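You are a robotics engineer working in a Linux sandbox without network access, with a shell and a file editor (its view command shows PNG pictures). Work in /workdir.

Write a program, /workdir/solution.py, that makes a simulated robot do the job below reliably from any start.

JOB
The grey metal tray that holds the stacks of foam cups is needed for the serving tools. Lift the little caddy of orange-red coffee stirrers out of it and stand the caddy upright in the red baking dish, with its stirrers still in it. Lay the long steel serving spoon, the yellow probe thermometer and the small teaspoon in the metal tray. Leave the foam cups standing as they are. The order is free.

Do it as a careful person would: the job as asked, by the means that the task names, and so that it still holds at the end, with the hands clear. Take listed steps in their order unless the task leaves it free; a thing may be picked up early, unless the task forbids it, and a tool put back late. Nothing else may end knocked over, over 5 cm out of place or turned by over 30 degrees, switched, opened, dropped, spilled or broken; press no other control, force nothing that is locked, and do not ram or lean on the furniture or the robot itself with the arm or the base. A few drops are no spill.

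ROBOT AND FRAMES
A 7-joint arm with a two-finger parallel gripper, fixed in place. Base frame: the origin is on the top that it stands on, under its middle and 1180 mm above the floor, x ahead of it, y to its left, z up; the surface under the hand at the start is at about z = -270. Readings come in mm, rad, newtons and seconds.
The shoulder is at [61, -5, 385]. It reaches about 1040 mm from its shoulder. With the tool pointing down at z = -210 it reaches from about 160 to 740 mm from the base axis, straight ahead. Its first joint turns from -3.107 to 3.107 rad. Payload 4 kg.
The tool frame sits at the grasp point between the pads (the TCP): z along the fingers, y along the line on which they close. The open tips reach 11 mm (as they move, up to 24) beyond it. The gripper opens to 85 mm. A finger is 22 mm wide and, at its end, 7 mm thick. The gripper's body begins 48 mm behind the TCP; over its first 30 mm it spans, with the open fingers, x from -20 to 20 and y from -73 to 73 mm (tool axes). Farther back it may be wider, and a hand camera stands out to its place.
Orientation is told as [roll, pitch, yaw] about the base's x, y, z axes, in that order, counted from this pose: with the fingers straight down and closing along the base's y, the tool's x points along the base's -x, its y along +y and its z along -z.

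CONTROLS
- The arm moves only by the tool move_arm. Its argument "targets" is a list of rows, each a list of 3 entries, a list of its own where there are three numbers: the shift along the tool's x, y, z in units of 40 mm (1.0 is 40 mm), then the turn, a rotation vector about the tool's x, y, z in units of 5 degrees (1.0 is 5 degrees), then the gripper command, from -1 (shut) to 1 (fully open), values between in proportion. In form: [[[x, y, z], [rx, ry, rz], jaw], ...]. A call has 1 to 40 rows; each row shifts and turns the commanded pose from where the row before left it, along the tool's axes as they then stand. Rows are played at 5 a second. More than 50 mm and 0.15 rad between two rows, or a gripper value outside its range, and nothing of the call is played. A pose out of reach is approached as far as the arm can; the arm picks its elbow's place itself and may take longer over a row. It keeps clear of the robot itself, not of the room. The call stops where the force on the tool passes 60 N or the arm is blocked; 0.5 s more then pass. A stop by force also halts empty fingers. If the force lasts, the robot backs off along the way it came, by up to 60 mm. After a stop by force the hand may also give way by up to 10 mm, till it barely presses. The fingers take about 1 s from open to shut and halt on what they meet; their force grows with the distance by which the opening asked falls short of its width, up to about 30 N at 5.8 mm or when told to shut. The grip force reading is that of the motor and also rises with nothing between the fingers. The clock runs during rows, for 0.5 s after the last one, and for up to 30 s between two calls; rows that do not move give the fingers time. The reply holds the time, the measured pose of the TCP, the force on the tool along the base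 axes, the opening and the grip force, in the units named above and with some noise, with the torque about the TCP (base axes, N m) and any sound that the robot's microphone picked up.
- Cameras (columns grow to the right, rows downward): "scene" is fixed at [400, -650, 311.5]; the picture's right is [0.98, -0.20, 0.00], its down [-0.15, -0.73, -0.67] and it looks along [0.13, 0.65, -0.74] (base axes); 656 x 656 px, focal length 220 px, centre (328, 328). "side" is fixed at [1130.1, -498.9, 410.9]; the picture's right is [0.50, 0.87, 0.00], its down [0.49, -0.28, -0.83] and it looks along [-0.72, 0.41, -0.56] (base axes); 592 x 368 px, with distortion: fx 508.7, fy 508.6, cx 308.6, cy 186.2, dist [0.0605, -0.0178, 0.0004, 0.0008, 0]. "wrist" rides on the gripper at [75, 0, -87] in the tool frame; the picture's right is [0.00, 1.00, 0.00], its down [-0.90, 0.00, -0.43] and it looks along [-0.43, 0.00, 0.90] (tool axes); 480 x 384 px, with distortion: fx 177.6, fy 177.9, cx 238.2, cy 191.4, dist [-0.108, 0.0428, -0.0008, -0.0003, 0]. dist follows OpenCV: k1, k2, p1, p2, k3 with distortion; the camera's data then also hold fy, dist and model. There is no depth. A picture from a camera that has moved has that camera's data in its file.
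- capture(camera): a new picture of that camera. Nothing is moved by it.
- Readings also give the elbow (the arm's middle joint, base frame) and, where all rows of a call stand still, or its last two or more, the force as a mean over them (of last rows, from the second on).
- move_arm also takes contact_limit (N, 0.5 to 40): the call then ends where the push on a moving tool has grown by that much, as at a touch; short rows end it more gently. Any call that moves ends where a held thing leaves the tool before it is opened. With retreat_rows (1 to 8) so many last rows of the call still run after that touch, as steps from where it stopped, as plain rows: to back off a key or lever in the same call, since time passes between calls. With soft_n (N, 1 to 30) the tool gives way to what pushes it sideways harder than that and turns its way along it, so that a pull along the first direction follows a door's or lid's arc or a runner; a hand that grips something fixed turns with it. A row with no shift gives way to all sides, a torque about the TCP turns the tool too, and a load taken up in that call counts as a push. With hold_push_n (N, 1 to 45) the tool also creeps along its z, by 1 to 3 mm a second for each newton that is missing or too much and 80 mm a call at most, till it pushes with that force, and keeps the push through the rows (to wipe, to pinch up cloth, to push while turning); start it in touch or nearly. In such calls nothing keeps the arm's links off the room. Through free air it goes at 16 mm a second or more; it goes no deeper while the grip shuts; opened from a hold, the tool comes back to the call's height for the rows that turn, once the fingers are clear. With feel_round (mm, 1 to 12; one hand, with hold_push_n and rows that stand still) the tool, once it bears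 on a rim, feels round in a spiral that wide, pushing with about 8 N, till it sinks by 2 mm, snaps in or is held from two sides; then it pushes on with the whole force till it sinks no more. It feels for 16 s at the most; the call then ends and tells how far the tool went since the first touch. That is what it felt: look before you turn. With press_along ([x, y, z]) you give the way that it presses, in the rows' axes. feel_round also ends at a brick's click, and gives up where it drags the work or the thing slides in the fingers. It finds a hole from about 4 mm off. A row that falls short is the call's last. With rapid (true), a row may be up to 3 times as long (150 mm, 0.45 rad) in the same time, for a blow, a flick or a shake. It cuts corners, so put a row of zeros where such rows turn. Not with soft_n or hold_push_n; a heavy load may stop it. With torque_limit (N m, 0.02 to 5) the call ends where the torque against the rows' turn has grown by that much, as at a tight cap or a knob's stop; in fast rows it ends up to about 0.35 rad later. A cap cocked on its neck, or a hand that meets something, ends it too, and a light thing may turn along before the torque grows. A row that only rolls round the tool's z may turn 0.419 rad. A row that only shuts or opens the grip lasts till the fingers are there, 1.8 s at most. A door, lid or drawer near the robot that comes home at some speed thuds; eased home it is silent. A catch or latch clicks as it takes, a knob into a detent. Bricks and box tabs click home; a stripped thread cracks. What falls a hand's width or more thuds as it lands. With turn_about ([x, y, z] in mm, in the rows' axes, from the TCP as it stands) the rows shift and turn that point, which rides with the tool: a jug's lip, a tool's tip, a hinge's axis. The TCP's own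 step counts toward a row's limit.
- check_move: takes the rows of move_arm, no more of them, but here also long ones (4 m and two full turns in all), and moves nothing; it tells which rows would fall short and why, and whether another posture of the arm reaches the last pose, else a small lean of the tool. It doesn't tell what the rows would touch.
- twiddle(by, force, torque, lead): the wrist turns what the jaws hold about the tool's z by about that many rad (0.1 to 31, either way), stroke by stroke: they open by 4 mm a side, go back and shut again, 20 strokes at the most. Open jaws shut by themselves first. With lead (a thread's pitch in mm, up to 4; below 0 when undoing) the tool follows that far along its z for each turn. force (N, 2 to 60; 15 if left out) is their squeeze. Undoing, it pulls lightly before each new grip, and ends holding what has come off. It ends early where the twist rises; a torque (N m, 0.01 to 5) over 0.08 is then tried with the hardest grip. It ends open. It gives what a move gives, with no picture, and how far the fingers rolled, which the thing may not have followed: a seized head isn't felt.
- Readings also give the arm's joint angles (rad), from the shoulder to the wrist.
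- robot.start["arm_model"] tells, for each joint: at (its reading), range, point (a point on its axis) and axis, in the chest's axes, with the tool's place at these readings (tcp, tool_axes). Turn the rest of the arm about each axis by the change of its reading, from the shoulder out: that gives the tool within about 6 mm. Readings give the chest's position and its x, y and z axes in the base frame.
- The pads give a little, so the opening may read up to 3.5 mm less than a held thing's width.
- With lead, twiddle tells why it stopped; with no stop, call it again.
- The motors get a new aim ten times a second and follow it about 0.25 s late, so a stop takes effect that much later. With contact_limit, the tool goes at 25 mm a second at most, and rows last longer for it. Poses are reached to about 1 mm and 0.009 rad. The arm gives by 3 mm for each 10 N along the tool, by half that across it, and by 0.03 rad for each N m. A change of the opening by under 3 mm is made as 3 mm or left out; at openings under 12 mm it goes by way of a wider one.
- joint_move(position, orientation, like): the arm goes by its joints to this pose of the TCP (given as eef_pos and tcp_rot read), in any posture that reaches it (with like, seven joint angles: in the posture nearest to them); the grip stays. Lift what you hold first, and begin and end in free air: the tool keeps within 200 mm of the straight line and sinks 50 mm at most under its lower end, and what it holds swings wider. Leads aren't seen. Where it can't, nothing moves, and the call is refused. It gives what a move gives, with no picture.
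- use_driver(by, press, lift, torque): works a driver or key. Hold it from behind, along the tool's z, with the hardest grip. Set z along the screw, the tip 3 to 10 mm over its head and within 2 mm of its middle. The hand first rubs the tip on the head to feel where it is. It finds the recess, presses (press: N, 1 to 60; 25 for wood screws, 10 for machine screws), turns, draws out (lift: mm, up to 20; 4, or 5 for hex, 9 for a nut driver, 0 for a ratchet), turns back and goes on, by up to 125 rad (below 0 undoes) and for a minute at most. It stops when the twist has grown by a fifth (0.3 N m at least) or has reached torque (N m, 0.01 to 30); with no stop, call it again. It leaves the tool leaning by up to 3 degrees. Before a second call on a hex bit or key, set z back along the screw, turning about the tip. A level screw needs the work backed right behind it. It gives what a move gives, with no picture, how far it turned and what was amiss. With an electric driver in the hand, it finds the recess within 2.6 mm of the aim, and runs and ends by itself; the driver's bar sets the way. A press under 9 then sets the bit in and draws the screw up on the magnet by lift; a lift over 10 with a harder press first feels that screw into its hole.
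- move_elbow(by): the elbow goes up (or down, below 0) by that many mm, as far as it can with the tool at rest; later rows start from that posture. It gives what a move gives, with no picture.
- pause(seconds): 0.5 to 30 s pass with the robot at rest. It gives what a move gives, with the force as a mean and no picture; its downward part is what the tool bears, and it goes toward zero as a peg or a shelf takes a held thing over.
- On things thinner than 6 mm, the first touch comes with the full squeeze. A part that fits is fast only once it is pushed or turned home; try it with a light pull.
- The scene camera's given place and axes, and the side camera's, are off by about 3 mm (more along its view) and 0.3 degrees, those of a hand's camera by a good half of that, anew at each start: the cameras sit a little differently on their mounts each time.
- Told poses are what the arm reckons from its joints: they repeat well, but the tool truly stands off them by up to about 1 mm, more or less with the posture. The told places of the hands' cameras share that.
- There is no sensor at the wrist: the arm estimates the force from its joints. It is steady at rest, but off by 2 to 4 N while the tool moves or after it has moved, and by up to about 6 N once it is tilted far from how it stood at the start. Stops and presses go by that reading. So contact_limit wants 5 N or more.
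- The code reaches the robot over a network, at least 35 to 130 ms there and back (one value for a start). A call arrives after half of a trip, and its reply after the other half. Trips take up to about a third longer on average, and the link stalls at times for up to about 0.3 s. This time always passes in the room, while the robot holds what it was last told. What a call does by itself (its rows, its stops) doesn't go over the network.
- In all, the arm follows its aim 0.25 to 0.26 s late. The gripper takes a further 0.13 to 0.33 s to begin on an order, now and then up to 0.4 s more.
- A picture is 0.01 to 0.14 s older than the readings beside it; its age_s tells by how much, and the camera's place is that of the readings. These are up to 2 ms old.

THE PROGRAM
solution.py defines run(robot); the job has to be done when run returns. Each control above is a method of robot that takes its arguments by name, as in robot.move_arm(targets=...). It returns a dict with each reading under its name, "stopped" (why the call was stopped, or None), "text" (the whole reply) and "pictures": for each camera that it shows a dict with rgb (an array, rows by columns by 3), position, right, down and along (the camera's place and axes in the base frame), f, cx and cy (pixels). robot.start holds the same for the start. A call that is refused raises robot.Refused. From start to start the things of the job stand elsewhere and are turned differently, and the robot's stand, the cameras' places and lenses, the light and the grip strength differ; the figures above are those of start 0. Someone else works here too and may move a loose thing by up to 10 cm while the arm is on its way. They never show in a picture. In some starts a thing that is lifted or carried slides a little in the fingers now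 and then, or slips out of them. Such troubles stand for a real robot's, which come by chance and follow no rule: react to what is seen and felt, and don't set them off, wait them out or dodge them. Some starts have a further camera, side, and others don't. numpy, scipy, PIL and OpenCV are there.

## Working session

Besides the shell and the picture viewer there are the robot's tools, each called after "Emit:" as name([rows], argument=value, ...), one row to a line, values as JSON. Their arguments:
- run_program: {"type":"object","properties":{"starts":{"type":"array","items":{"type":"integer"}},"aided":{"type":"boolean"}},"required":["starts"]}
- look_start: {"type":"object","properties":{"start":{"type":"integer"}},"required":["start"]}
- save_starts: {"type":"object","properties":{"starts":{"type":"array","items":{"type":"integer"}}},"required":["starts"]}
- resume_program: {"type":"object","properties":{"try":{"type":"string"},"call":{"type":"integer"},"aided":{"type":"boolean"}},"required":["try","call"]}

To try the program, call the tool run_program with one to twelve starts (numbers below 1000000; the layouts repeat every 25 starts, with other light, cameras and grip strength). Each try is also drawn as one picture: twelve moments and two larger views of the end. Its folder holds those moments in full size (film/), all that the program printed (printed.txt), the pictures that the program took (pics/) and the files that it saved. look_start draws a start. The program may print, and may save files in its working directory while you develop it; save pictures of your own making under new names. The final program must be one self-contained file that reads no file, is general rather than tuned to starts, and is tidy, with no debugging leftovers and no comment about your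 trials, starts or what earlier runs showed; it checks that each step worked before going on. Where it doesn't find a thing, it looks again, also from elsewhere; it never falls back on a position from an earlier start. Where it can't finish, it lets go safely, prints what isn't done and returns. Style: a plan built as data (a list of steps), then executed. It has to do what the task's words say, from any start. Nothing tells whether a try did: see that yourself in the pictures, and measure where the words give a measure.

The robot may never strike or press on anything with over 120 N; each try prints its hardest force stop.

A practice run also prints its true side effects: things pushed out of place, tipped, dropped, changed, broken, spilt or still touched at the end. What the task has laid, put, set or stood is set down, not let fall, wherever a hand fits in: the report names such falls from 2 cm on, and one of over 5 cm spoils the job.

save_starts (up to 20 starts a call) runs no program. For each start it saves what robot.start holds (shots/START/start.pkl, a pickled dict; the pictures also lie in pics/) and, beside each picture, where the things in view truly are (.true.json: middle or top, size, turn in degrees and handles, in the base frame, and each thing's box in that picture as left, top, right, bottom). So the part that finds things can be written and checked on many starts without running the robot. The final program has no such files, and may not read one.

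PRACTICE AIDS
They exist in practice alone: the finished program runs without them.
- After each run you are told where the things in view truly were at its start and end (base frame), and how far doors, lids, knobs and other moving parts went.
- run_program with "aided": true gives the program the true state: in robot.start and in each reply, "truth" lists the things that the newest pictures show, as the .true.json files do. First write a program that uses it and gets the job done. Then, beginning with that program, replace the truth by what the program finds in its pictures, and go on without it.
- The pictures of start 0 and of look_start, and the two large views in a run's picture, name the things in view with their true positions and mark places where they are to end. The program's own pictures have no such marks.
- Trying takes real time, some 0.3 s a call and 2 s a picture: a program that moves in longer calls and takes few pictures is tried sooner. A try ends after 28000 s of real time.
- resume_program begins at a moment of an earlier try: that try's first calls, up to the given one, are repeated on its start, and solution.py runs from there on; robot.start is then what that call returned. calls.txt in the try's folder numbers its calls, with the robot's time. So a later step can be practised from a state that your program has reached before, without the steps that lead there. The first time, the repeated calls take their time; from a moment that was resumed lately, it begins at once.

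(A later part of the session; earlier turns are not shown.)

Emit:
run_program(starts=[1400,1403,1406,1407,1413,1414,1416,1417,1419,1420,1421,1422])

```text
start 1400: the program ran to its end; ended at 340 s after 201 calls; force stops 0; side effects: none; picture: runs/050_start1400/film.png
truly, at the start (base frame, mm): stirrer caddy middle [390.0, -281.0, -243.0], turned 0.0 degrees; dish top [479.0, 154.0, -265.0], turned -141.0 degrees; serving spoon middle [413.0, 428.0, -259.0], turned -4.0 degrees; galvanised cup tray top [322.0, -320.0, -267.0], turned 0.0 degrees; probe thermometer middle [658.0, -164.0, -260.0], turned 81.0 degrees; teaspoon middle [494.0, -154.0, -263.0], turned -87.0 degrees; foam cup middle [323.0, -455.0, -24.0], turned 0.0 degrees; foam cup middle [408.0, -455.0, -106.0], turned 0.0 degrees; foam cup middle [323.0, -455.0, -40.0], turned 0.0 degrees; foam cup middle [408.0, -455.0, -122.0], turned 0.0 degrees; foam cup middle [323.0, -455.0, -57.0], turned 0.0 degrees; foam cup middle [323.0, -455.0, -73.0], turned 0.0 degrees; foam cup middle [408.0, -455.0, -139.0], turned 0.0 degrees; foam cup middle [323.0, -455.0, -90.0], turned 0.0 degrees; foam cup middle [408.0, -455.0, -155.0], turned 0.0 degrees; foam cup middle [323.0, -455.0, -106.0], turned 0.0 degrees
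truly, at the end (base frame, mm): stirrer caddy middle [477.0, 155.0, -242.0], turned 40.0 degrees; dish top [479.0, 154.0, -265.0], turned -141.0 degrees; serving spoon middle [255.0, -266.0, -255.0], turned -78.0 degrees; galvanised cup tray top [322.0, -320.0, -267.0], turned 0.0 degrees; probe thermometer middle [387.0, -329.0, -256.0], turned 91.0 degrees; teaspoon middle [304.0, -220.0, -259.0], turned -90.0 degrees; coffee stirrer middle [473.0, 141.0, -227.0], turned 40.0 degrees; coffee stirrer middle [482.0, 149.0, -227.0], turned 40.0 degrees; coffee stirrer middle [464.0, 133.0, -227.0], turned 40.0 degrees; coffee stirrer middle [491.0, 157.0, -227.0], turned 40.0 degrees; coffee stirrer middle [501.0, 164.0, -227.0], turned 40.0 degrees; baking dish middle [479.0, 154.0, -241.0], turned -141.0 degrees
truly, parts that move: probe thermometer on button slides from 0 (shut) to 4 (open) mm: -0 at the start, -0 to -0 on the way, -0 at the end
The job is done.

start 1403: the program ran to its end; ended at 375 s after 220 calls; force stops 0; side effects: none; picture: runs/050_start1403/film.png
truly, at the start (base frame, mm): stirrer caddy middle [390.0, -331.0, -243.0], turned 0.0 degrees; dish top [592.0, 3.0, -265.0], turned -2.0 degrees; serving spoon middle [491.0, 351.0, -259.0], turned 33.0 degrees; galvanised cup tray top [322.0, -370.0, -267.0], turned 0.0 degrees; probe thermometer middle [628.0, -487.0, -260.0], turned 90.0 degrees; teaspoon middle [592.0, -296.0, -263.0], turned 58.0 degrees; foam cup middle [238.0, -515.0, 42.0], turned 0.0 degrees; foam cup middle [323.0, -505.0, -24.0], turned 0.0 degrees; foam cup middle [238.0, -515.0, 25.0], turned 0.0 degrees; foam cup middle [238.0, -515.0, 9.0], turned 0.0 degrees; foam cup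 middle [323.0, -505.0, -40.0], turned 0.0 degrees; foam cup middle [238.0, -515.0, -8.0], turned 0.0 degrees; foam cup middle [323.0, -505.0, -57.0], turned 0.0 degrees; foam cup middle [238.0, -515.0, -24.0], turned 0.0 degrees; foam cup middle [323.0, -505.0, -73.0], turned 0.0 degrees; foam cup middle [238.0, -515.0, -41.0], turned 0.0 degrees
truly, at the end (base frame, mm): stirrer caddy middle [591.0, 3.0, -242.0], turned 28.0 degrees; dish top [592.0, 3.0, -265.0], turned -2.0 degrees; serving spoon middle [257.0, -319.0, -255.0], turned -78.0 degrees; galvanised cup tray top [322.0, -370.0, -267.0], turned 0.0 degrees; probe thermometer middle [382.0, -327.0, -256.0], turned 88.0 degrees; teaspoon middle [305.0, -263.0, -259.0], turned -91.0 degrees; coffee stirrer middle [595.0, -4.0, -227.0], turned 28.0 degrees; coffee stirrer middle [585.0, -10.0, -227.0], turned 28.0 degrees; coffee stirrer middle [606.0, 1.0, -227.0], turned 28.0 degrees; coffee stirrer middle [574.0, -16.0, -227.0], turned 28.0 degrees; coffee stirrer middle [616.0, 7.0, -227.0], turned 28.0 degrees; baking dish middle [592.0, 3.0, -241.0], turned -2.0 degrees
truly, parts that move: probe thermometer on button slides from 0 (shut) to 4 (open) mm: -0 at the start, -0 to -0 on the way, -0 at the end; tea towel drawer slides from 0 (shut) to 400 (open) mm: 0 at the start, 0 to 0 on the way, 0 at the end; spoon drawer slides from 0 (shut) to 400 (open) mm: 0 at the start, 0 to 0 on the way, 0 at the end
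probe thermometer: the probe thermometer does not show where it was
The job is done.

start 1406: the program ran to its end; ended at 423 s after 247 calls; force stops 0; side effects: none; picture: runs/050_start1406/film.png
truly, at the start (base frame, mm): stirrer caddy middle [390.0, -281.0, -243.0], turned 0.0 degrees; dish top [579.0, 109.0, -265.0], turned 86.0 degrees; serving spoon middle [350.0, 265.0, -259.0], turned 52.0 degrees; galvanised cup tray top [322.0, -320.0, -267.0], turned 0.0 degrees; probe thermometer middle [580.0, -256.0, -260.0], turned 62.0 degrees; teaspoon middle [707.0, -229.0, -263.0], turned -103.0 degrees; foam cup middle [238.0, -465.0, 42.0], turned 0.0 degrees; foam cup middle [238.0, -465.0, 25.0], turned 0.0 degrees; foam cup middle [238.0, -465.0, 9.0], turned 0.0 degrees; foam cup middle [238.0, -465.0, -8.0], turned 0.0 degrees; foam cup middle [323.0, -455.0, -24.0], turned 0.0 degrees; foam cup middle [238.0, -465.0, -24.0], turned 0.0 degrees; foam cup middle [323.0, -455.0, -40.0], turned 0.0 degrees; foam cup middle [238.0, -465.0, -41.0], turned 0.0 degrees; foam cup middle [323.0, -455.0, -57.0], turned 0.0 degrees; foam cup middle [238.0, -465.0, -57.0], turned 0.0 degrees
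truly, at the end (base frame, mm): stirrer caddy middle [585.0, 112.0, -242.0], turned 86.0 degrees; dish top [579.0, 109.0, -265.0], turned 86.0 degrees; serving spoon middle [257.0, -263.0, -255.0], turned -79.0 degrees; galvanised cup tray top [322.0, -320.0, -267.0], turned 0.0 degrees; probe thermometer middle [389.0, -274.0, -256.0], turned 91.0 degrees; teaspoon middle [304.0, -225.0, -259.0], turned -109.0 degrees; coffee stirrer middle [595.0, 135.0, -227.0], turned 86.0 degrees; coffee stirrer middle [594.0, 123.0, -227.0], turned 86.0 degrees; coffee stirrer middle [593.0, 111.0, -227.0], turned 86.0 degrees; coffee stirrer middle [593.0, 99.0, -227.0], turned 86.0 degrees; coffee stirrer middle [592.0, 87.0, -227.0], turned 86.0 degrees; baking dish middle [579.0, 109.0, -241.0], turned 86.0 degrees
truly, parts that move: probe thermometer on button slides from 0 (shut) to 4 (open) mm: -0 at the start, -0 to -0 on the way, -0 at the end; tea towel drawer slides from 0 (shut) to 400 (open) mm: 0 at the start, 0 to 0 on the way, 0 at the end; serving spoon drawer slides from 0 (shut) to 400 (open) mm: 0 at the start, 0 to 0 on the way, 0 at the end; spoon drawer slides from 0 (shut) to 400 (open) mm: 0 at the start, 0 to 0 on the way, 0 at the end
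serving spoon: stopped in row 6: the held thing left the tool; the commanded pose is now the measured one
probe thermometer: the probe thermometer does not show where it was
The job is done.

start 1407: the program ran to its end; ended at 348 s after 207 calls; force stops 0; side effects: none; picture: runs/050_start1407/film.png
truly, at the start (base frame, mm): stirrer caddy middle [390.0, -281.0, -243.0], turned 0.0 degrees; dish top [437.0, 46.0, -265.0], turned 179.0 degrees; serving spoon middle [474.0, 230.0, -259.0], turned -158.0 degrees; galvanised cup tray top [322.0, -320.0, -267.0], turned 0.0 degrees; probe thermometer middle [619.0, -355.0, -260.0], turned 30.0 degrees; teaspoon middle [674.0, -190.0, -263.0], turned 174.0 degrees; foam cup middle [323.0, -455.0, -24.0], turned 0.0 degrees; foam cup middle [238.0, -465.0, 42.0], turned 0.0 degrees; foam cup middle [323.0, -455.0, -40.0], turned 0.0 degrees; foam cup middle [238.0, -465.0, 25.0], turned 0.0 degrees; foam cup middle [238.0, -465.0, 9.0], turned 0.0 degrees; foam cup middle [323.0, -455.0, -57.0], turned 0.0 degrees; foam cup middle [238.0, -465.0, -8.0], turned 0.0 degrees; foam cup middle [323.0, -455.0, -73.0], turned 0.0 degrees; foam cup middle [238.0, -465.0, -24.0], turned 0.0 degrees; foam cup middle [238.0, -465.0, -41.0], turned 0.0 degrees
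truly, at the end (base frame, mm): stirrer caddy middle [437.0, 49.0, -242.0], turned 44.0 degrees; dish top [437.0, 46.0, -265.0], turned 179.0 degrees; serving spoon middle [329.0, -271.0, -255.0], turned 108.0 degrees; galvanised cup tray top [322.0, -320.0, -267.0], turned 0.0 degrees; probe thermometer middle [257.0, -283.0, -256.0], turned -78.0 degrees; teaspoon middle [401.0, -298.0, -259.0], turned 90.0 degrees; coffee stirrer middle [443.0, 43.0, -227.0], turned 44.0 degrees; coffee stirrer middle [434.0, 35.0, -227.0], turned 44.0 degrees; coffee stirrer middle [451.0, 51.0, -227.0], turned 44.0 degrees; coffee stirrer middle [425.0, 26.0, -227.0], turned 44.0 degrees; coffee stirrer middle [460.0, 60.0, -227.0], turned 45.0 degrees; baking dish middle [437.0, 46.0, -241.0], turned 179.0 degrees
truly, parts that move: tea towel drawer slides from 0 (shut) to 400 (open) mm: 0 at the start, 0 to 0 on the way, 0 at the end; probe thermometer on button slides from 0 (shut) to 4 (open) mm: -0 at the start, -0 to -0 on the way, -0 at the end; spoon drawer slides from 0 (shut) to 400 (open) mm: 0 at the start, 0 to 0 on the way, 0 at the end
The job is done.

start 1413: the program ran to its end; ended at 498 s after 288 calls; force stops 0; side effects: none; picture: runs/050_start1413/film.png
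truly, at the start (base frame, mm): stirrer caddy middle [250.0, -462.0, -243.0], turned -178.0 degrees; dish top [520.0, 1.0, -265.0], turned -4.0 degrees; serving spoon middle [304.0, 172.0, -259.0], turned -15.0 degrees; galvanised cup tray top [316.0, -421.0, -267.0], turned -178.0 degrees; probe thermometer middle [687.0, -415.0, -260.0], turned -113.0 degrees; teaspoon middle [686.0, -209.0, -263.0], turned 114.0 degrees; foam cup middle [394.0, -273.0, 42.0], turned -178.0 degrees; foam cup middle [394.0, -273.0, 25.0], turned -178.0 degrees; foam cup middle [394.0, -273.0, 9.0], turned -178.0 degrees; foam cup middle [394.0, -273.0, -8.0], turned -178.0 degrees; foam cup middle [394.0, -273.0, -24.0], turned -178.0 degrees; foam cup middle [394.0, -273.0, -41.0], turned -178.0 degrees; foam cup middle [394.0, -273.0, -57.0], turned -178.0 degrees; foam cup middle [310.0, -286.0, -24.0], turned -178.0 degrees; foam cup middle [394.0, -273.0, -73.0], turned -178.0 degrees; foam cup middle [310.0, -286.0, -40.0], turned -178.0 degrees
truly, at the end (base frame, mm): stirrer caddy middle [520.0, 3.0, -242.0], turned -154.0 degrees; dish top [520.0, 1.0, -265.0], turned -4.0 degrees; serving spoon middle [315.0, -469.0, -255.0], turned -71.0 degrees; galvanised cup tray top [316.0, -421.0, -267.0], turned -178.0 degrees; probe thermometer middle [264.0, -488.0, -256.0], turned -84.0 degrees; teaspoon middle [397.0, -465.0, -259.0], turned 93.0 degrees; foam cup middle [394.0, -273.0, 42.0], turned -178.0 degrees; foam cup middle [394.0, -273.0, 25.0], turned -178.0 degrees; foam cup middle [394.0, -273.0, 9.0], turned -178.0 degrees; foam cup middle [394.0, -273.0, -8.0], turned -178.0 degrees; foam cup middle [394.0, -273.0, -24.0], turned -178.0 degrees; foam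 cup middle [394.0, -273.0, -41.0], turned -178.0 degrees; coffee stirrer middle [505.0, 6.0, -227.0], turned -154.0 degrees; coffee stirrer middle [516.0, 11.0, -227.0], turned -154.0 degrees; foam cup middle [394.0, -273.0, -57.0], turned -178.0 degrees; coffee stirrer middle [494.0, 0.0, -227.0], turned -154.0 degrees
truly, parts that move: tea towel drawer slides from 0 (shut) to 400 (open) mm: 0 at the start, 0 to 0 on the way, 0 at the end; probe thermometer on button slides from 0 (shut) to 4 (open) mm: -0 at the start, -0 to -0 on the way, -0 at the end; spoon drawer slides from 0 (shut) to 400 (open) mm: 0 at the start, 0 to 0 on the way, 0 at the end
serving spoon: stopped in row 7: the held thing left the tool; the commanded pose is now the measured one
teaspoon: the held thing left the tool; the commanded pose is now the measured one
teaspoon: the teaspoon does not show where it was
The job is done.

start 1414: the program ran to its end; ended at 433 s after 245 calls; force stops 0; side effects: none; picture: runs/050_start1414/film.png
truly, at the start (base frame, mm): stirrer caddy middle [317.0, -501.0, -243.0], turned -178.0 degrees; dish top [399.0, 18.0, -265.0], turned 9.0 degrees; serving spoon middle [301.0, 323.0, -259.0], turned -108.0 degrees; galvanised cup tray top [384.0, -460.0, -267.0], turned -178.0 degrees; probe thermometer middle [622.0, -242.0, -260.0], turned 92.0 degrees; teaspoon middle [695.0, -271.0, -263.0], turned 73.0 degrees; baking dish middle [399.0, 18.0, -241.0], turned 9.0 degrees; foam cup middle [463.0, -312.0, 42.0], turned -178.0 degrees; foam cup middle [463.0, -312.0, 25.0], turned -178.0 degrees; foam cup middle [463.0, -312.0, 9.0], turned -178.0 degrees; foam cup middle [463.0, -312.0, -8.0], turned -178.0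 degrees; foam cup middle [463.0, -312.0, -24.0], turned -178.0 degrees; foam cup middle [463.0, -312.0, -41.0], turned -178.0 degrees; probe thermometer on button middle [619.0, -152.0, -242.0], slid to -0.0 (shut 0.0, open 4.0)
truly, at the end (base frame, mm): stirrer caddy middle [398.0, 20.0, -242.0], turned -170.0 degrees; dish top [399.0, 18.0, -265.0], turned 9.0 degrees; serving spoon middle [455.0, -511.0, -255.0], turned 104.0 degrees; galvanised cup tray top [384.0, -460.0, -267.0], turned -178.0 degrees; probe thermometer middle [326.0, -521.0, -256.0], turned 92.0 degrees; teaspoon middle [382.0, -535.0, -259.0], turned 92.0 degrees; foam cup middle [463.0, -312.0, 42.0], turned -178.0 degrees; coffee stirrer middle [373.0, 24.0, -227.0], turned -170.0 degrees; coffee stirrer middle [385.0, 26.0, -227.0], turned -170.0 degrees; coffee stirrer middle [397.0, 28.0, -227.0], turned -170.0 degrees; foam cup middle [463.0, -312.0, 25.0], turned -178.0 degrees; coffee stirrer middle [409.0, 30.0, -227.0], turned -170.0 degrees; coffee stirrer middle [421.0, 32.0, -227.0], turned -170.0 degrees; foam cup middle [463.0, -312.0, 9.0], turned -178.0 degrees; foam cup middle [463.0, -312.0, -8.0], turned -178.0 degrees; foam cup middle [463.0, -312.0, -24.0], turned -178.0 degrees
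truly, parts that move: probe thermometer on button slides from 0 (shut) to 4 (open) mm: -0 at the start, -0 to -0 on the way, -0 at the end; tea towel drawer slides from 0 (shut) to 400 (open) mm: 0 at the start, 0 to 0 on the way, 0 at the end; spoon drawer slides from 0 (shut) to 400 (open) mm: 0 at the start, 0 to 0 on the way, 0 at the end
teaspoon: stopped in row 12: the held thing left the tool; the commanded pose is now the measured one
The job is done.

start 1416: the program ran to its end; ended at 323 s after 192 calls; force stops 0; side effects: none; picture: runs/050_start1416/film.png
truly, at the start (base frame, mm): stirrer caddy middle [546.0, 6.0, -243.0], turned 45.0 degrees; dish top [368.0, 269.0, -265.0], turned 45.0 degrees; serving spoon middle [261.0, 433.0, -259.0], turned 71.0 degrees; galvanised cup tray top [525.0, -69.0, -267.0], turned 45.0 degrees; probe thermometer middle [741.0, 146.0, -260.0], turned -102.0 degrees; teaspoon middle [544.0, 175.0, -263.0], turned -41.0 degrees; foam cup middle [568.0, -231.0, 42.0], turned 45.0 degrees; foam cup middle [568.0, -231.0, 25.0], turned 45.0 degrees; foam cup middle [568.0, -231.0, 9.0], turned 45.0 degrees; foam cup middle [568.0, -231.0, -8.0], turned 45.0 degrees; foam cup middle [568.0, -231.0, -24.0], turned 45.0 degrees; foam cup middle [568.0, -231.0, -41.0], turned 45.0 degrees; foam cup middle [568.0, -231.0, -57.0], turned 45.0 degrees; dotted succulent pot middle [262.0, -234.0, 100.0], turned 58.0 degrees; foam cup middle [568.0, -231.0, -73.0], turned 45.0 degrees; foam cup middle [621.0, -164.0, -24.0], turned 45.0 degrees
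truly, at the end (base frame, mm): stirrer caddy middle [367.0, 270.0, -242.0], turned 74.0 degrees; dish top [368.0, 269.0, -265.0], turned 45.0 degrees; serving spoon middle [441.0, -79.0, -255.0], turned -33.0 degrees; galvanised cup tray top [525.0, -69.0, -267.0], turned 45.0 degrees; probe thermometer middle [538.0, 4.0, -256.0], turned 136.0 degrees; teaspoon middle [437.0, -9.0, -259.0], turned -46.0 degrees; coffee stirrer middle [376.0, 267.0, -227.0], turned 74.0 degrees; coffee stirrer middle [372.0, 256.0, -227.0], turned 74.0 degrees; coffee stirrer middle [379.0, 279.0, -227.0], turned 74.0 degrees; coffee stirrer middle [369.0, 244.0, -227.0], turned 74.0 degrees; coffee stirrer middle [382.0, 291.0, -227.0], turned 74.0 degrees; baking dish middle [368.0, 269.0, -241.0], turned 45.0 degrees
truly, parts that move: probe thermometer on button slides from 0 (shut) to 4 (open) mm: -0 at the start, -0 to -0 on the way, -0 at the end; tea towel drawer slides from 0 (shut) to 400 (open) mm: 0 at the start, 0 to 0 on the way, 0 at the end
The job is done.

start 1417: the program ran to its end; ended at 348 s after 205 calls; force stops 0; side effects: none; picture: runs/050_start1417/film.png
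truly, at the start (base frame, mm): stirrer caddy middle [390.0, -281.0, -243.0], turned 0.0 degrees; dish top [538.0, 216.0, -265.0], turned -12.0 degrees; serving spoon middle [321.0, 324.0, -259.0], turned 92.0 degrees; galvanised cup tray top [322.0, -320.0, -267.0], turned 0.0 degrees; probe thermometer middle [701.0, -110.0, -260.0], turned 90.0 degrees; teaspoon middle [508.0, -352.0, -263.0], turned -101.0 degrees; baking dish middle [538.0, 216.0, -241.0], turned -12.0 degrees; probe thermometer on button middle [700.0, -20.0, -242.0], slid to -0.0 (shut 0.0, open 4.0)
truly, at the end (base frame, mm): stirrer caddy middle [538.0, 217.0, -242.0], turned 124.0 degrees; dish top [538.0, 216.0, -265.0], turned -12.0 degrees; serving spoon middle [255.0, -261.0, -255.0], turned -78.0 degrees; galvanised cup tray top [322.0, -320.0, -267.0], turned 0.0 degrees; probe thermometer middle [384.0, -273.0, -256.0], turned 90.0 degrees; teaspoon middle [303.0, -211.0, -259.0], turned -92.0 degrees; coffee stirrer middle [532.0, 241.0, -227.0], turned 124.0 degrees; coffee stirrer middle [539.0, 231.0, -227.0], turned 124.0 degrees; coffee stirrer middle [545.0, 221.0, -227.0], turned 124.0 degrees; coffee stirrer middle [552.0, 211.0, -227.0], turned 124.0 degrees; coffee stirrer middle [559.0, 201.0, -227.0], turned 124.0 degrees; baking dish middle [538.0, 216.0, -241.0], turned -12.0 degrees
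truly, parts that move: probe thermometer on button slides from 0 (shut) to 4 (open) mm: -0 at the start, -0 to -0 on the way, -0 at the end; tea towel drawer slides from 0 (shut) to 400 (open) mm: 0 at the start, 0 to 0 on the way, 0 at the end; spoon drawer slides from 0 (shut) to 400 (open) mm: 0 at the start, 0 to 0 on the way, 0 at the end
teaspoon: the teaspoon does not show where it was
The job is done.

start 1419: the program ran to its end; ended at 391 s after 227 calls; force stops 0; side effects: none; picture: runs/050_start1419/film.png
truly, at the start (base frame, mm): stirrer caddy middle [243.0, -297.0, -243.0], turned 174.0 degrees; dish top [384.0, 110.0, -265.0], turned -175.0 degrees; serving spoon middle [358.0, 393.0, -259.0], turned 67.0 degrees; galvanised cup tray top [315.0, -266.0, -267.0], turned 174.0 degrees; probe thermometer middle [583.0, -225.0, -260.0], turned 81.0 degrees; teaspoon middle [650.0, -255.0, -263.0], turned -91.0 degrees; foam cup middle [414.0, -131.0, 42.0], turned 174.0 degrees; foam cup middle [414.0, -131.0, 25.0], turned 174.0 degrees; foam cup middle [414.0, -131.0, 9.0], turned 174.0 degrees; foam cup middle [414.0, -131.0, -8.0], turned 174.0 degrees; foam cup middle [414.0, -131.0, -24.0], turned 174.0 degrees; foam cup middle [329.0, -132.0, -24.0], turned 174.0 degrees; foam cup middle [414.0, -131.0, -41.0], turned 174.0 degrees; foam cup middle [329.0, -132.0, -40.0], turned 174.0 degrees; foam cup middle [414.0, -131.0, -57.0], turned 174.0 degrees; foam cup middle [329.0, -132.0, -57.0], turned 174.0 degrees
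truly, at the end (base frame, mm): stirrer caddy middle [381.0, 112.0, -242.0], turned -130.0 degrees; dish top [384.0, 110.0, -265.0], turned -175.0 degrees; serving spoon middle [304.0, -310.0, -255.0], turned -78.0 degrees; galvanised cup tray top [315.0, -266.0, -267.0], turned 174.0 degrees; probe thermometer middle [377.0, -322.0, -256.0], turned 95.0 degrees; teaspoon middle [254.0, -351.0, -259.0], turned -95.0 degrees; foam cup middle [414.0, -131.0, 42.0], turned 174.0 degrees; foam cup middle [414.0, -131.0, 25.0], turned 174.0 degrees; foam cup middle [414.0, -131.0, 9.0], turned 174.0 degrees; foam cup middle [414.0, -131.0, -8.0], turned 174.0 degrees; foam cup middle [329.0, -132.0, -24.0], turned 174.0 degrees; foam cup middle [414.0, -131.0, -24.0], turned 174.0 degrees; foam cup middle [329.0, -132.0, -40.0], turned 174.0 degrees; foam cup middle [414.0, -131.0, -41.0], turned 174.0 degrees; foam cup middle [329.0, -132.0, -57.0], turned 174.0 degrees; foam cup middle [414.0, -131.0, -57.0], turned 174.0 degrees
truly, parts that move: probe thermometer on button slides from 0 (shut) to 4 (open) mm: -0 at the start, -0 to -0 on the way, -0 at the end; serving spoon drawer slides from 0 (shut) to 400 (open) mm: 0 at the start, 0 to 0 on the way, 0 at the end; tea towel drawer slides from 0 (shut) to 400 (open) mm: 0 at the start, 0 to 0 on the way, 0 at the end; spoon drawer slides from 0 (shut) to 400 (open) mm: 0 at the start, 0 to 0 on the way, 0 at the end
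The job is done.

start 1420: the program ran to its end; ended at 324 s after 194 calls; force stops 0; side effects: none; picture: runs/050_start1420/film.png
truly, at the start (base frame, mm): stirrer caddy middle [619.0, -65.0, -243.0], turned 58.0 degrees; dish top [388.0, 312.0, -265.0], turned -143.0 degrees; serving spoon middle [296.0, 554.0, -259.0], turned 5.0 degrees; galvanised cup tray top [617.0, -143.0, -267.0], turned 58.0 degrees; probe thermometer middle [750.0, 186.0, -260.0], turned 161.0 degrees; teaspoon middle [604.0, 291.0, -263.0], turned 46.0 degrees; baking dish middle [388.0, 312.0, -241.0], turned -143.0 degrees; probe thermometer on button middle [665.0, 216.0, -242.0], slid to -0.0 (shut 0.0, open 4.0)
truly, at the end (base frame, mm): stirrer caddy middle [386.0, 315.0, -242.0], turned 82.0 degrees; dish top [388.0, 312.0, -265.0], turned -143.0 degrees; serving spoon middle [537.0, -170.0, -255.0], turned -21.0 degrees; galvanised cup tray top [617.0, -143.0, -267.0], turned 58.0 degrees; probe thermometer middle [609.0, -62.0, -256.0], turned 148.0 degrees; teaspoon middle [526.0, -106.0, -259.0], turned -32.0 degrees; coffee stirrer middle [395.0, 314.0, -227.0], turned 82.0 degrees; coffee stirrer middle [396.0, 326.0, -227.0], turned 82.0 degrees; coffee stirrer middle [393.0, 302.0, -227.0], turned 82.0 degrees; coffee stirrer middle [398.0, 338.0, -227.0], turned 82.0 degrees; coffee stirrer middle [391.0, 290.0, -227.0], turned 82.0 degrees; baking dish middle [388.0, 312.0, -241.0], turned -143.0 degrees
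truly, parts that move: probe thermometer on button slides from 0 (shut) to 4 (open) mm: -0 at the start, -0 to -0 on the way, -0 at the end; spoon drawer slides from 0 (shut) to 400 (open) mm: 0 at the start, 0 to 0 on the way, 0 at the end; tea towel drawer slides from 0 (shut) to 400 (open) mm: 0 at the start, 0 to 0 on the way, 0 at the end; serving spoon drawer slides from 0 (shut) to 400 (open) mm: 0 at the start, 0 to 0 on the way, 0 at the end
The job is done.

start 1421: the program ran to its end; ended at 462 s after 257 calls; force stops 0; side effects: none; picture: runs/050_start1421/film.png
truly, at the start (base frame, mm): stirrer caddy middle [560.0, 616.0, 27.0], turned 135.0 degrees; dish top [123.0, 451.0, 5.0], turned 22.0 degrees; serving spoon middle [309.0, 121.0, 11.0], turned 61.0 degrees; galvanised cup tray top [635.0, 595.0, 3.0], turned 135.0 degrees; probe thermometer middle [237.0, 652.0, 10.0], turned -38.0 degrees; teaspoon middle [458.0, 704.0, 7.0], turned -163.0 degrees; baking dish middle [123.0, 451.0, 29.0], turned 22.0 degrees; probe thermometer on button middle [307.0, 596.0, 28.0], slid to -0.0 (shut 0.0, open 4.0)
truly, at the end (base frame, mm): stirrer caddy middle [120.0, 449.0, 28.0], turned -173.0 degrees; dish top [123.0, 451.0, 5.0], turned 22.0 degrees; serving spoon middle [614.0, 540.0, 15.0], turned 25.0 degrees; galvanised cup tray top [635.0, 595.0, 3.0], turned 135.0 degrees; probe thermometer middle [558.0, 608.0, 14.0], turned -135.0 degrees; teaspoon middle [611.0, 478.0, 11.0], turned -140.0 degrees; coffee stirrer middle [130.0, 459.0, 43.0], turned -173.0 degrees; coffee stirrer middle [142.0, 461.0, 43.0], turned -173.0 degrees; coffee stirrer middle [119.0, 458.0, 43.0], turned -173.0 degrees;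 coffee stirrer middle [107.0, 456.0, 43.0], turned -173.0 degrees; coffee stirrer middle [95.0, 455.0, 43.0], turned -173.0 degrees; baking dish middle [123.0, 451.0, 29.0], turned 22.0 degrees
truly, parts that move: probe thermometer on button slides from 0 (shut) to 4 (open) mm: -0 at the start, -0 to -0 on the way, -0 at the end; tea towel drawer slides from 0 (shut) to 400 (open) mm: 0 at the start, 0 to 0 on the way, 0 at the end; spoon drawer slides from 0 (shut) to 400 (open) mm: 0 at the start, 0 to 0 on the way, 0 at the end
serving spoon: the serving spoon does not show where it was
serving spoon: the held thing left the tool; the commanded pose is now the measured one
probe thermometer: the held thing left the tool; the commanded pose is now the measured one
The job is done.

start 1422: the program ran to its end; ended at 389 s after 220 calls; force stops 0; side effects: none; picture: runs/050_start1422/film.png
truly, at the start (base frame, mm): stirrer caddy middle [400.0, -333.0, -243.0], turned 14.0 degrees; dish top [292.0, 70.0, -265.0], turned -68.0 degrees; serving spoon middle [598.0, 290.0, -259.0], turned -172.0 degrees; galvanised cup tray top [344.0, -387.0, -267.0], turned 14.0 degrees; probe thermometer middle [601.0, -327.0, -260.0], turned -107.0 degrees; teaspoon middle [664.0, -54.0, -263.0], turned 101.0 degrees
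truly, at the end (base frame, mm): stirrer caddy middle [291.0, 72.0, -242.0], turned 112.0 degrees; dish top [292.0, 70.0, -265.0], turned -68.0 degrees; serving spoon middle [336.0, -340.0, -255.0], turned 122.0 degrees; galvanised cup tray top [344.0, -387.0, -267.0], turned 14.0 degrees; probe thermometer middle [263.0, -344.0, -256.0], turned -63.0 degrees; teaspoon middle [404.0, -319.0, -259.0], turned 104.0 degrees; coffee stirrer middle [290.0, 97.0, -227.0], turned 112.0 degrees; coffee stirrer middle [294.0, 86.0, -227.0], turned 112.0 degrees; coffee stirrer middle [299.0, 75.0, -227.0], turned 112.0 degrees; coffee stirrer middle [303.0, 64.0, -227.0], turned 112.0 degrees; coffee stirrer middle [308.0, 53.0, -227.0], turned 112.0 degrees; baking dish middle [292.0, 70.0, -241.0], turned -68.0 degrees
truly, parts that move: probe thermometer on button slides from 0 (shut) to 4 (open) mm: -0 at the start, -0 to -0 on the way, -0 at the end
serving spoon: the serving spoon does not show where it was
The job is done.
```

```bash
cd /workdir && cat > dev/ends2.py <<'E'
# per try: the last close look at the dish and the last at the tray
import sys,glob,json,cv2,numpy as np
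tiles=[]
for d in sorted(sum((glob.glob(f'/workdir/runs/{r}_*') for r in sys.argv[1:]),[])):
    fs=sorted(glob.glob(d+'/pics/*_wrist.png'));pair=[]
    for f in (fs[-1],fs[-2]):
        im=cv2.imread(f)[0:250,90:390];pair.append(im)
    t=np.hstack(pair);cv2.putText(t,d[-4:],(4,18),0,0.6,(255,255,0),2);tiles.append(t)
while len(tiles)%3: tiles.append(0*tiles[0])
cv2.imwrite('/tmp/m.png',cv2.resize(np.vstack([np.hstack(tiles[k:k+3]) for k in range(0,len(tiles),3)]),None,fx=0.85,fy=0.85,interpolation=cv2.INTER_AREA))
E
rm -f /tmp/m.png; python3 dev/ends2.py 050; cmp solution.py final_v6.py && echo "solution.py = final_v6.py"
```

```text
solution.py = final_v6.py
```

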